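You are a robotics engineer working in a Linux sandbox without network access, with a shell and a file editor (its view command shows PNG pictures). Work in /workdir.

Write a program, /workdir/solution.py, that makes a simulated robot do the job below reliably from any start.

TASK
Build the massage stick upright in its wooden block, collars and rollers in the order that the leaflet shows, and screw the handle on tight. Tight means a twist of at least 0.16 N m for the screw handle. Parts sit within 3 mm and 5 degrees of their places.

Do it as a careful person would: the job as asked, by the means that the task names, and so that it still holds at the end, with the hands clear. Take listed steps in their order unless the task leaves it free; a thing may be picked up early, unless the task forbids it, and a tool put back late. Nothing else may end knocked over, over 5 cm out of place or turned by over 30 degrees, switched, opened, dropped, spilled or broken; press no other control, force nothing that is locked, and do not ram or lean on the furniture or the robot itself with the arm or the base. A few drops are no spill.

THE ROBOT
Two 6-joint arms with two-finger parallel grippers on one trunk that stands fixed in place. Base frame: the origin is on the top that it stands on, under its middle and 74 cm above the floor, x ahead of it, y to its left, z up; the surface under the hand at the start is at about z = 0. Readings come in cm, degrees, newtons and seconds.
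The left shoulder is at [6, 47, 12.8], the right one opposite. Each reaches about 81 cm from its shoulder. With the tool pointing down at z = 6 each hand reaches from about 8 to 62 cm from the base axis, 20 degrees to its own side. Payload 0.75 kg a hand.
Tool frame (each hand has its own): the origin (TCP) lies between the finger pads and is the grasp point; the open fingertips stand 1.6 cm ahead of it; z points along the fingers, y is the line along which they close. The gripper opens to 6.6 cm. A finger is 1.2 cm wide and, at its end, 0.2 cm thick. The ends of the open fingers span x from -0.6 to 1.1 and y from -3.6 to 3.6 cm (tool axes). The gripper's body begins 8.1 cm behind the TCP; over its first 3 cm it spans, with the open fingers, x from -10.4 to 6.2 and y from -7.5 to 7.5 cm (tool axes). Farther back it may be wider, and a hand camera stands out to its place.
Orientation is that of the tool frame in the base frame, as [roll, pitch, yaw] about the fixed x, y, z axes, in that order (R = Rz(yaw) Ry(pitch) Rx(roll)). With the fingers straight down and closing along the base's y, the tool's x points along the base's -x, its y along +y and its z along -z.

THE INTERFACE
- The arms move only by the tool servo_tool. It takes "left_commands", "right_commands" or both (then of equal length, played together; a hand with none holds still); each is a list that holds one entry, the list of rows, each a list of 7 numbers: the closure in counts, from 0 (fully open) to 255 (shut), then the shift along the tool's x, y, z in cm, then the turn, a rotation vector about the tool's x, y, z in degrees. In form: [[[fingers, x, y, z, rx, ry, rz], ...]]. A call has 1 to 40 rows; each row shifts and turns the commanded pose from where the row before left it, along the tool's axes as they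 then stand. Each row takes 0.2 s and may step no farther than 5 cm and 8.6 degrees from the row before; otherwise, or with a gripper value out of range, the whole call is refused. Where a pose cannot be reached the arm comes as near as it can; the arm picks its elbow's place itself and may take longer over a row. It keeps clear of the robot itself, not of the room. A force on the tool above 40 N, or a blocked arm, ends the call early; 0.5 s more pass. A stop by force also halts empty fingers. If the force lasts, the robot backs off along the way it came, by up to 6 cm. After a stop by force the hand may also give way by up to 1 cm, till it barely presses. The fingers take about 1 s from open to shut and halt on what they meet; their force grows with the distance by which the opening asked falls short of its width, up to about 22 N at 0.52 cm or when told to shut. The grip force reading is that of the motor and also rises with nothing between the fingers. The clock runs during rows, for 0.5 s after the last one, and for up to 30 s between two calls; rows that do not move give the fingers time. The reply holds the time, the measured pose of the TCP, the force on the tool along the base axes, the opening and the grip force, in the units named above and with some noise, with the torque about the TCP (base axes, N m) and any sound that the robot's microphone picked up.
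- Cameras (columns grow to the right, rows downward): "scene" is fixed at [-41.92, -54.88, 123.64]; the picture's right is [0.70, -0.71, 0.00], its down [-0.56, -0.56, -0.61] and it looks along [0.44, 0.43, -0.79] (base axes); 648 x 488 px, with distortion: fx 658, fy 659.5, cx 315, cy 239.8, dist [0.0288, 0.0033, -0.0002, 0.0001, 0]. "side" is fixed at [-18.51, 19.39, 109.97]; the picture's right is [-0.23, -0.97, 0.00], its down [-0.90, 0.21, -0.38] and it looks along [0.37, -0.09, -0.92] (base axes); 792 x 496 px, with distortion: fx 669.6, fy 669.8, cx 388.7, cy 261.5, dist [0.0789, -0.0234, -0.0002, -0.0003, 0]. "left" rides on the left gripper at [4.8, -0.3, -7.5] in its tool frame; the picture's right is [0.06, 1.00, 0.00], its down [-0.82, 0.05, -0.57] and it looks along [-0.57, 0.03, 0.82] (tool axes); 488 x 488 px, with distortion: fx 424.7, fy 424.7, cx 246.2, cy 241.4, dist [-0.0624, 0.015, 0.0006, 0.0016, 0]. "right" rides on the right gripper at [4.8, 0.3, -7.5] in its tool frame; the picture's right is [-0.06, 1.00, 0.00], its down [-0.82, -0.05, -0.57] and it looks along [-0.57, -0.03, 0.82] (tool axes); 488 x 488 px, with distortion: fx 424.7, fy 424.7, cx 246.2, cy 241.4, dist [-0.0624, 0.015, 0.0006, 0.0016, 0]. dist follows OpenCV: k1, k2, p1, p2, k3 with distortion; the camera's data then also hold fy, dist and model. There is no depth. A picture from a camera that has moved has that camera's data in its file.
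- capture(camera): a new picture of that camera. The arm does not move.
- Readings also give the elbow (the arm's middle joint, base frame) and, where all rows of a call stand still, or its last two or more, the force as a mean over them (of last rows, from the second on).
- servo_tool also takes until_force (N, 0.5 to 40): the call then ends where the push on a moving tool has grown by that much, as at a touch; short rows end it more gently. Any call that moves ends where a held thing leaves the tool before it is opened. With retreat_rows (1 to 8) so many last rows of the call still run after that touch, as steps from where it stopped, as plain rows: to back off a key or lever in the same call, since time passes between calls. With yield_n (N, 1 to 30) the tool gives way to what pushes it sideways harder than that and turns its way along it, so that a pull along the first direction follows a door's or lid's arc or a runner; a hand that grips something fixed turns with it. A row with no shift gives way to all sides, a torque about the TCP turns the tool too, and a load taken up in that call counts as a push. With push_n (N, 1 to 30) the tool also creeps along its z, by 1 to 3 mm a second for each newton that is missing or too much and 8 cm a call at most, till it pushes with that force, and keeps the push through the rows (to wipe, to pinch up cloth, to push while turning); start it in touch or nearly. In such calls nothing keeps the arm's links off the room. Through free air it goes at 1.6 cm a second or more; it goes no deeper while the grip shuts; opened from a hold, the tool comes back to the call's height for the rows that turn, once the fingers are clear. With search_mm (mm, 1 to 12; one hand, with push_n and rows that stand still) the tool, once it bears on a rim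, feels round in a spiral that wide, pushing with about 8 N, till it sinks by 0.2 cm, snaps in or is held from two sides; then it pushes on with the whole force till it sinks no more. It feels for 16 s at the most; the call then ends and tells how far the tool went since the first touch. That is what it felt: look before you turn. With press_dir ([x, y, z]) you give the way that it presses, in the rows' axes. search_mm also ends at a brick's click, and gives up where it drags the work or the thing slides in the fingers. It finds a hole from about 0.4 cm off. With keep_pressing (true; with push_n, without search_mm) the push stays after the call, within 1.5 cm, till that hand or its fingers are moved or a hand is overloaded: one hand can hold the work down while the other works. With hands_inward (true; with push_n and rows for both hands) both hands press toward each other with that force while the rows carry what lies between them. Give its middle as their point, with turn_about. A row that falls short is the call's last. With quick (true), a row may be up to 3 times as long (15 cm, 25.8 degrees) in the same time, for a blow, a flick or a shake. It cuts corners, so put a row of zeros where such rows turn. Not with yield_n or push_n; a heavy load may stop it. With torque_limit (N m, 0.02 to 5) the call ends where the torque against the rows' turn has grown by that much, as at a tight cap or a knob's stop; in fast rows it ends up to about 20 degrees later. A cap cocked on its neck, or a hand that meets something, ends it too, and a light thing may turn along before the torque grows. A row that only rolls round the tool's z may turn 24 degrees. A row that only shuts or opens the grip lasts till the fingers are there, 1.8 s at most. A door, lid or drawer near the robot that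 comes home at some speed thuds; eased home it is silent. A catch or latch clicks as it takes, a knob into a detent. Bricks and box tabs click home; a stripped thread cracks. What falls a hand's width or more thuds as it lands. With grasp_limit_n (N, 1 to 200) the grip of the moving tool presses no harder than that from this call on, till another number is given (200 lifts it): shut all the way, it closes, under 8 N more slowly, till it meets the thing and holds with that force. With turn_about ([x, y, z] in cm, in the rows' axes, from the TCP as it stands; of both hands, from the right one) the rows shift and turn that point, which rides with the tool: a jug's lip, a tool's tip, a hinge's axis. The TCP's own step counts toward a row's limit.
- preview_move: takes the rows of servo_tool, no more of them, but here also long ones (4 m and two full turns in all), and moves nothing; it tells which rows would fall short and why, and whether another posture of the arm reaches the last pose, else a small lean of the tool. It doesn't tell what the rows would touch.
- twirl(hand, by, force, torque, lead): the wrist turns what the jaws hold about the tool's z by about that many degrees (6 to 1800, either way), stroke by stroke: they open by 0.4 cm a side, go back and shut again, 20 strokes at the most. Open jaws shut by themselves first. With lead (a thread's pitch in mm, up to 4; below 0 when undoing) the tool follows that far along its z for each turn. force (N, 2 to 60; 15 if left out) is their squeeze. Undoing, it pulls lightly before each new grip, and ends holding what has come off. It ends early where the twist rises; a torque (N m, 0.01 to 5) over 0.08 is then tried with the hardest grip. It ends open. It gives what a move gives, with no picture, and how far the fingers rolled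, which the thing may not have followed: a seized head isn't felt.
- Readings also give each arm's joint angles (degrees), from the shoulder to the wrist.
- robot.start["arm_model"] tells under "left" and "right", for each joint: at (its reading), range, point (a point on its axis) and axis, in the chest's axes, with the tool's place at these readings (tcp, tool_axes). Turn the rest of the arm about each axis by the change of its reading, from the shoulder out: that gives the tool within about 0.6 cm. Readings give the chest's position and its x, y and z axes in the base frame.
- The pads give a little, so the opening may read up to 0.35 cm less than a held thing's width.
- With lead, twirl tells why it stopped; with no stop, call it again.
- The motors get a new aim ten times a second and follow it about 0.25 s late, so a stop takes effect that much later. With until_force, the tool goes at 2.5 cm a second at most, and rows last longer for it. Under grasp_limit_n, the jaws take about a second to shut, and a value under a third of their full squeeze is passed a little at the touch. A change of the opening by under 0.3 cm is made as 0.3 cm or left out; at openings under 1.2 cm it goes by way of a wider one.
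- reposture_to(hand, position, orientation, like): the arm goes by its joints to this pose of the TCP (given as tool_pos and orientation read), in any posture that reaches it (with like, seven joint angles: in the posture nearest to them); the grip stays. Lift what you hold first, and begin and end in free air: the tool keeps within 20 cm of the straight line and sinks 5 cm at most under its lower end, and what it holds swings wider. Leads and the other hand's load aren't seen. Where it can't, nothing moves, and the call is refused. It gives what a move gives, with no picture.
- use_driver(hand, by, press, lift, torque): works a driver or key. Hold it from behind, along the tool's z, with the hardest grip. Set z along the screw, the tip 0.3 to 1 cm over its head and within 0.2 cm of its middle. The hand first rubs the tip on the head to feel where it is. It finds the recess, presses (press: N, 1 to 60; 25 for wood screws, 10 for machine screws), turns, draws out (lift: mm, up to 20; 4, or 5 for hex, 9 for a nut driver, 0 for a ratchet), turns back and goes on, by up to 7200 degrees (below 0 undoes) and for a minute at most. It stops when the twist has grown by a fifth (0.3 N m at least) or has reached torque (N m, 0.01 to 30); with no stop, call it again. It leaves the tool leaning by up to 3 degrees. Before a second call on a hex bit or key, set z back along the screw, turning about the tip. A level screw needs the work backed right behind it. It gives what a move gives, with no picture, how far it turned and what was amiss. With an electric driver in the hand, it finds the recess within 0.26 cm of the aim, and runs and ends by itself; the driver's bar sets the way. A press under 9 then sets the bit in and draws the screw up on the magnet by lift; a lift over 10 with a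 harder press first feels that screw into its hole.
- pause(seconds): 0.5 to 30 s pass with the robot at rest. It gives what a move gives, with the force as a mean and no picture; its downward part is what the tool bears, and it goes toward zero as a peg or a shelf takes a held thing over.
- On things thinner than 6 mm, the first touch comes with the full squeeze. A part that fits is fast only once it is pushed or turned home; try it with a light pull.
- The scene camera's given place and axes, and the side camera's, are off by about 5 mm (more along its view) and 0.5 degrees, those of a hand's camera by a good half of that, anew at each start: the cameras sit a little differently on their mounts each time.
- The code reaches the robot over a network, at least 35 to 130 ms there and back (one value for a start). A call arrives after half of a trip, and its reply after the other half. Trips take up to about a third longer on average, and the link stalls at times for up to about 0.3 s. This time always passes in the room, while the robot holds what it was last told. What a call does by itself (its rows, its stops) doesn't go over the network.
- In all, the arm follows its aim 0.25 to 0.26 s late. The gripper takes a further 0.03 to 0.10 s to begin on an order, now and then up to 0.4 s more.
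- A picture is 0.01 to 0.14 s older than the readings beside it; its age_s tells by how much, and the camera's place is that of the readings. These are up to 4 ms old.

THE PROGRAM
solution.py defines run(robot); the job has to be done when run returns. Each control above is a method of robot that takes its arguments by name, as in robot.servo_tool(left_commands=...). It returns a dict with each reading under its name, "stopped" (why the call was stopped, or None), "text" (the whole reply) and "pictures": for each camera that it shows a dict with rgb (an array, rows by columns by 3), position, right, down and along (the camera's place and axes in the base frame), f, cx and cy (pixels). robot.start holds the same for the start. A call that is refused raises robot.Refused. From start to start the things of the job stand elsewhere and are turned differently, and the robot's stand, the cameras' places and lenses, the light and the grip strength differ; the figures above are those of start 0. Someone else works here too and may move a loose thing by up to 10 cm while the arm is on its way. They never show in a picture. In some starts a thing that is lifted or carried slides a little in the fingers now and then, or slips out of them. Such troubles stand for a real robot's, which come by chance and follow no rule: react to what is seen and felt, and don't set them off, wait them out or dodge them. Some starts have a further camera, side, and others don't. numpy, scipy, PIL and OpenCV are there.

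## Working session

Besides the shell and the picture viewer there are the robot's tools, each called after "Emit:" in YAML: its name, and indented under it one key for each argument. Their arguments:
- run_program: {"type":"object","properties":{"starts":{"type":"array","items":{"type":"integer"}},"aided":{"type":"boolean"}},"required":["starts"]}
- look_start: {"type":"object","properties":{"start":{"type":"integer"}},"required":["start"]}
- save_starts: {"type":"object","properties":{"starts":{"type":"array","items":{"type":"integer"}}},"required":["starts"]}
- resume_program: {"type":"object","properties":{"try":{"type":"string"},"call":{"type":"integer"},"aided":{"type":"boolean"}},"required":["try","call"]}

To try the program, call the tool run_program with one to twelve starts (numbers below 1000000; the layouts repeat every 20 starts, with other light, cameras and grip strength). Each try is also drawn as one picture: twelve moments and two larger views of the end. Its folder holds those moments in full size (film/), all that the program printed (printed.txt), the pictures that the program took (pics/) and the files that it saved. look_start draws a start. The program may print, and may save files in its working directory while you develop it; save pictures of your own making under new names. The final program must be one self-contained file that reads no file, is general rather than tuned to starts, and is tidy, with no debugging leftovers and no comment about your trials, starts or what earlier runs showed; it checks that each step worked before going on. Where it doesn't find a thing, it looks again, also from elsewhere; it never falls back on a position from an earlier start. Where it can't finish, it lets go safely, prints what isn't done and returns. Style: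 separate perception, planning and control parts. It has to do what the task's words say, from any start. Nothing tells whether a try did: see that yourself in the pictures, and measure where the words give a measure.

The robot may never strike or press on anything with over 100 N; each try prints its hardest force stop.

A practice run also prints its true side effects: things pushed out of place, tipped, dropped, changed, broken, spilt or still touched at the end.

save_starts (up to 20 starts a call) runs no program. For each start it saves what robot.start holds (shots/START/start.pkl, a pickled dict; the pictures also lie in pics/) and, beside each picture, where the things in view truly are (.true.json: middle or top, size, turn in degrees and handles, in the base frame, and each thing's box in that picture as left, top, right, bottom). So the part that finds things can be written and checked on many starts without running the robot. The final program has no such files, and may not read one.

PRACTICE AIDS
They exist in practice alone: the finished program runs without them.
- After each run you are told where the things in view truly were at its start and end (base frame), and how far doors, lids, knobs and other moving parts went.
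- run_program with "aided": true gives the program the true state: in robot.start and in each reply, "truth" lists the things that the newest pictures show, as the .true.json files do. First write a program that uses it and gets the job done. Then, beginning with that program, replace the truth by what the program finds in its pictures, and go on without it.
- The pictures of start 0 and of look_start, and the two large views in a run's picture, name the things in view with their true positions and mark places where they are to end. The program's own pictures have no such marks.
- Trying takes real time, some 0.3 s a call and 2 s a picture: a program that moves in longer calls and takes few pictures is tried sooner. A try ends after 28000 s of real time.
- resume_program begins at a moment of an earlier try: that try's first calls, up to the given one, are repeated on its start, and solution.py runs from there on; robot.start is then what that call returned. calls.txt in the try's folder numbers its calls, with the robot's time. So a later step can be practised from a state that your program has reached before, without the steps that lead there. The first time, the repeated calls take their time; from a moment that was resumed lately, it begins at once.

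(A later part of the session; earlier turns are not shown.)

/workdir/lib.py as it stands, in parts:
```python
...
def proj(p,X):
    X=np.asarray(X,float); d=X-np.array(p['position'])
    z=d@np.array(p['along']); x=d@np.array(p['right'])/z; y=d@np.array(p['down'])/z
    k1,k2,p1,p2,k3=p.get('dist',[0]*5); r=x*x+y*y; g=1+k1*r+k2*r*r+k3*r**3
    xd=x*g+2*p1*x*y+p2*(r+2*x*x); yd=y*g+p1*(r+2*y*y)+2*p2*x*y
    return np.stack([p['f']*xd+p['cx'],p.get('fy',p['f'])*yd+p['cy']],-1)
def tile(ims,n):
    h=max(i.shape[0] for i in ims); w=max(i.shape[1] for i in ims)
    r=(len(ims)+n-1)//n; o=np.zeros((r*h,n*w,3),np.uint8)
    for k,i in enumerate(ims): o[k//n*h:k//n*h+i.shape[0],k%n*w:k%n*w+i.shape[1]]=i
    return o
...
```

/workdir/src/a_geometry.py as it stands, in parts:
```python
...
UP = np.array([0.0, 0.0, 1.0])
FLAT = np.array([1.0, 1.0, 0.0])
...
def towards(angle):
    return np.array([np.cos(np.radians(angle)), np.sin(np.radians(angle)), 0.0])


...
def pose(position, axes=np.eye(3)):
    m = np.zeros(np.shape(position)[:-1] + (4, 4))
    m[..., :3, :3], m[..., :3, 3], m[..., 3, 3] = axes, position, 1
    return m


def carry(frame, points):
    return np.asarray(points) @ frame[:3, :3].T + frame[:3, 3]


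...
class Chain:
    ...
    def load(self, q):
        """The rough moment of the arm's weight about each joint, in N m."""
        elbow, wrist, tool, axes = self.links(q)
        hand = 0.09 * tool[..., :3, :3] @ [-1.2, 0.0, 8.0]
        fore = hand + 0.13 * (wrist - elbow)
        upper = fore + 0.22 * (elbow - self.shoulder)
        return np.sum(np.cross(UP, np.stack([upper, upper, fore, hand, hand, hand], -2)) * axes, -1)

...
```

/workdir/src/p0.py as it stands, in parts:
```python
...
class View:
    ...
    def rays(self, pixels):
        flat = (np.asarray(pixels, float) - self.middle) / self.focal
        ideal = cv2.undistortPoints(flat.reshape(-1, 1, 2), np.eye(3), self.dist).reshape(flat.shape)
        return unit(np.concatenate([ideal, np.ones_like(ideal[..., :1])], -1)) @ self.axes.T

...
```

View /workdir/tmp/b.png

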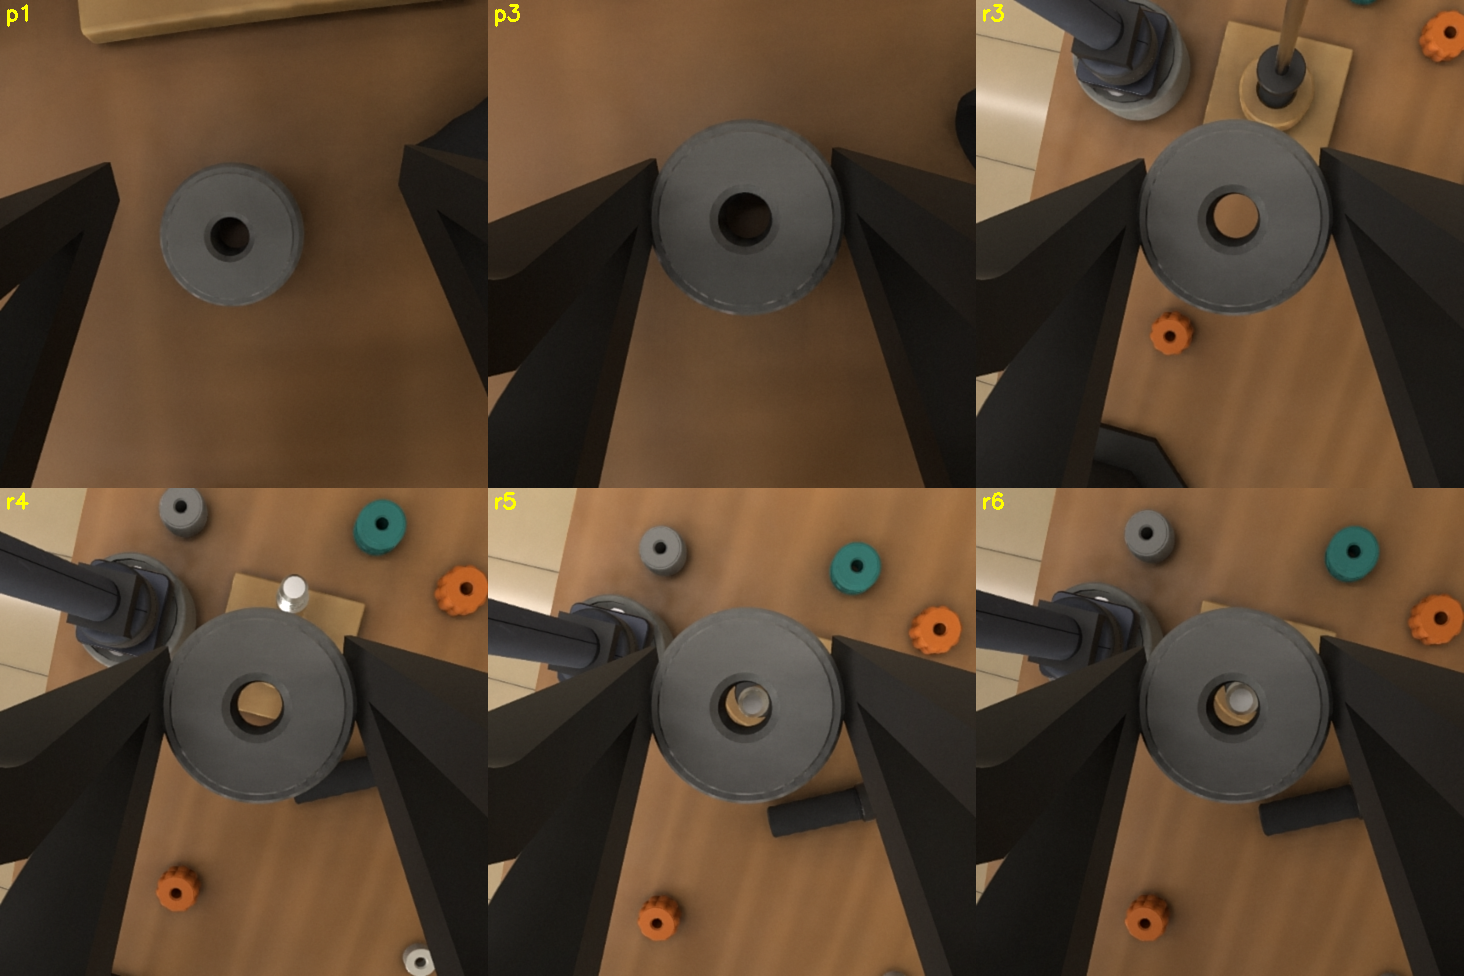

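View /workdir/tmp/a.png

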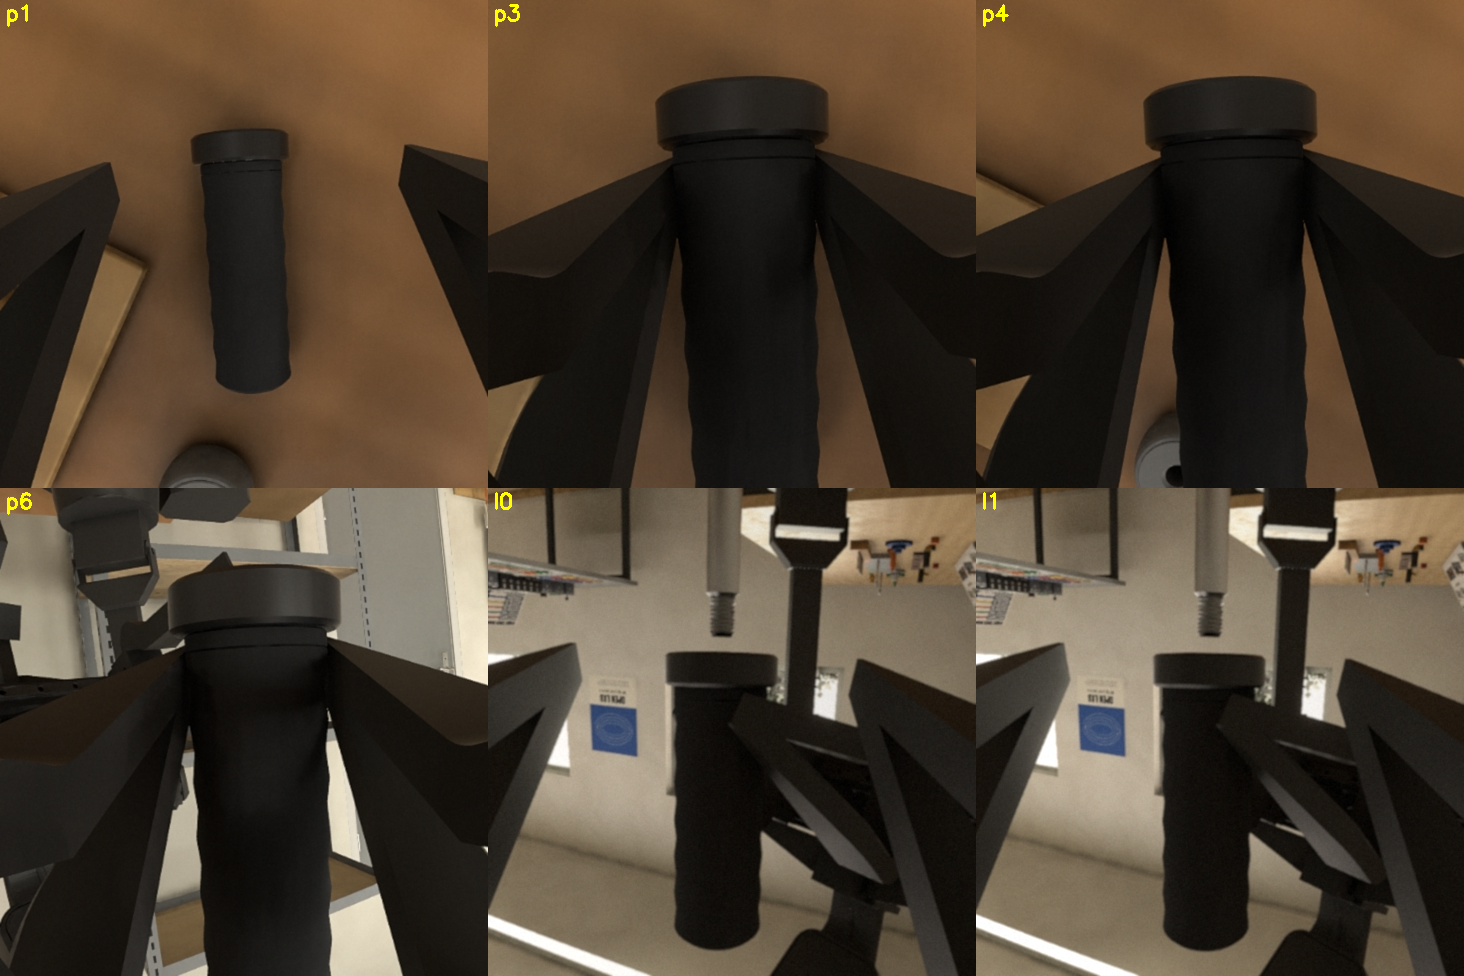

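```bash
cd /workdir && df -h . | tail -1; cat runs/011_start6/pics/007_left.json 2>/dev/null | head -30; ls runs/011_start6/pics | head -5; cat > tmp/t4.py <<'E'
import sys; sys.path.insert(0,'.')
from lib import *
exec(open('src/p0.py').read()); exec(open('src/a_geometry.py').read())
np.set_printoptions(suppress=True,linewidth=150,precision=2)
st,T=load(3); v=View(st['pictures']['right']); M=np.linalg.inv(pose(st['right_tool_pos'],Rotation.from_euler('xyz',st['right_orientation'],True).as_matrix()))
print({k:x for k,x in st['pictures']['right'].items() if k!='rgb'})
c=carry(M,v.pos)
def at(px,y): d=M[:3,:3]@v.rays(px); return c+d*(y-c[1])/d[1]
for px,y in [((110,163),-3.3),((406,145),3.3),((119,200),-3.3),((399,184),3.3),((33,487),-3.3),((487,395),3.3),((140,487),-1.45),((408,487),1.45),((112,487),-2),((437,487),2)]: print(px,at(px,y))
for px,y in [((0,203),-3.3-.5),((487,172),3.3+.5),((0,243),-1.45-1.3),((487,226),1.45+1.3),((0,232),-2-1),((487,203),3)]: print(px,at(px,y))
ims=[]
for s in (0,3,7,9):
    st,T=load(s)
    L=[t for t in T if t['name']=='leaflet'][0]
    for cam in ('side',):
        if cam not in st['pictures']: continue
        n=towards(L['yaw']-90); r=np.cross(UP,n); o=np.array(L['centre'])*FLAT+9.65*n+[0,0,.2]
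        up=np.cos(np.radians(28))*UP-np.sin(np.radians(28))*n
        u,w=np.meshgrid(np.arange(-24,24,1/15),np.arange(32,-2,-1/15))
        px=proj(st['pictures'][cam],o+u[...,None]*r+w[...,None]*up).astype(np.float32)
        ims.append(cv2.remap(st['pictures'][cam]['rgb'][:,:,::-1],px,None,cv2.INTER_CUBIC))
cv2.imwrite('tmp/a.png',tile(ims,2))
E
python3 tmp/t4.py
```

```text
/dev/vda        252G  1.8G   80G   3% /
000_left.json
000_left.png
000_right.json
000_right.png
000_scene.json
{'position': array([ 23.6 , -30.37,  43.3 ]), 'right': array([ 0.06,  1.  , -0.01]), 'down': array([ 0.82, -0.04,  0.57]), 'along': array([ 0.57, -0.04, -0.82]), 'f': 424.7, 'cx': 246.2, 'cy': 241.4, 'fy': 424.7, 'dist': array([-0.06,  0.01,  0.  ,  0.  ,  0.  ]), 'model': 'radial', 'age_s': 0.02}
(110, 163) [ 0.57 -3.3   2.34]
(406, 145) [1.47 3.3  0.33]
(119, 200) [-0.48 -3.3   2.3 ]
(399, 184) [0.6  3.3  0.37]
(33, 487) [-1.67 -3.3  -4.46]
(487, 395) [-0.24  3.3  -4.09]
(140, 487) [-1.12 -1.45 -4.72]
(408, 487) [ 1.24  1.45 -5.87]
(112, 487) [-1.53 -2.   -4.53]
(437, 487) [ 0.36  2.   -5.5 ]
(0, 203) [ 1.72 -3.8  -1.6 ]
(487, 172) [ 1.89  3.8  -1.77]
(0, 243) [ 2.12 -2.75 -3.38]
(487, 226) [ 2.29  2.75 -3.78]
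(0, 232) [ 2.02 -3.   -2.96]
(487, 203) [ 2.26  3.   -3.27]
```

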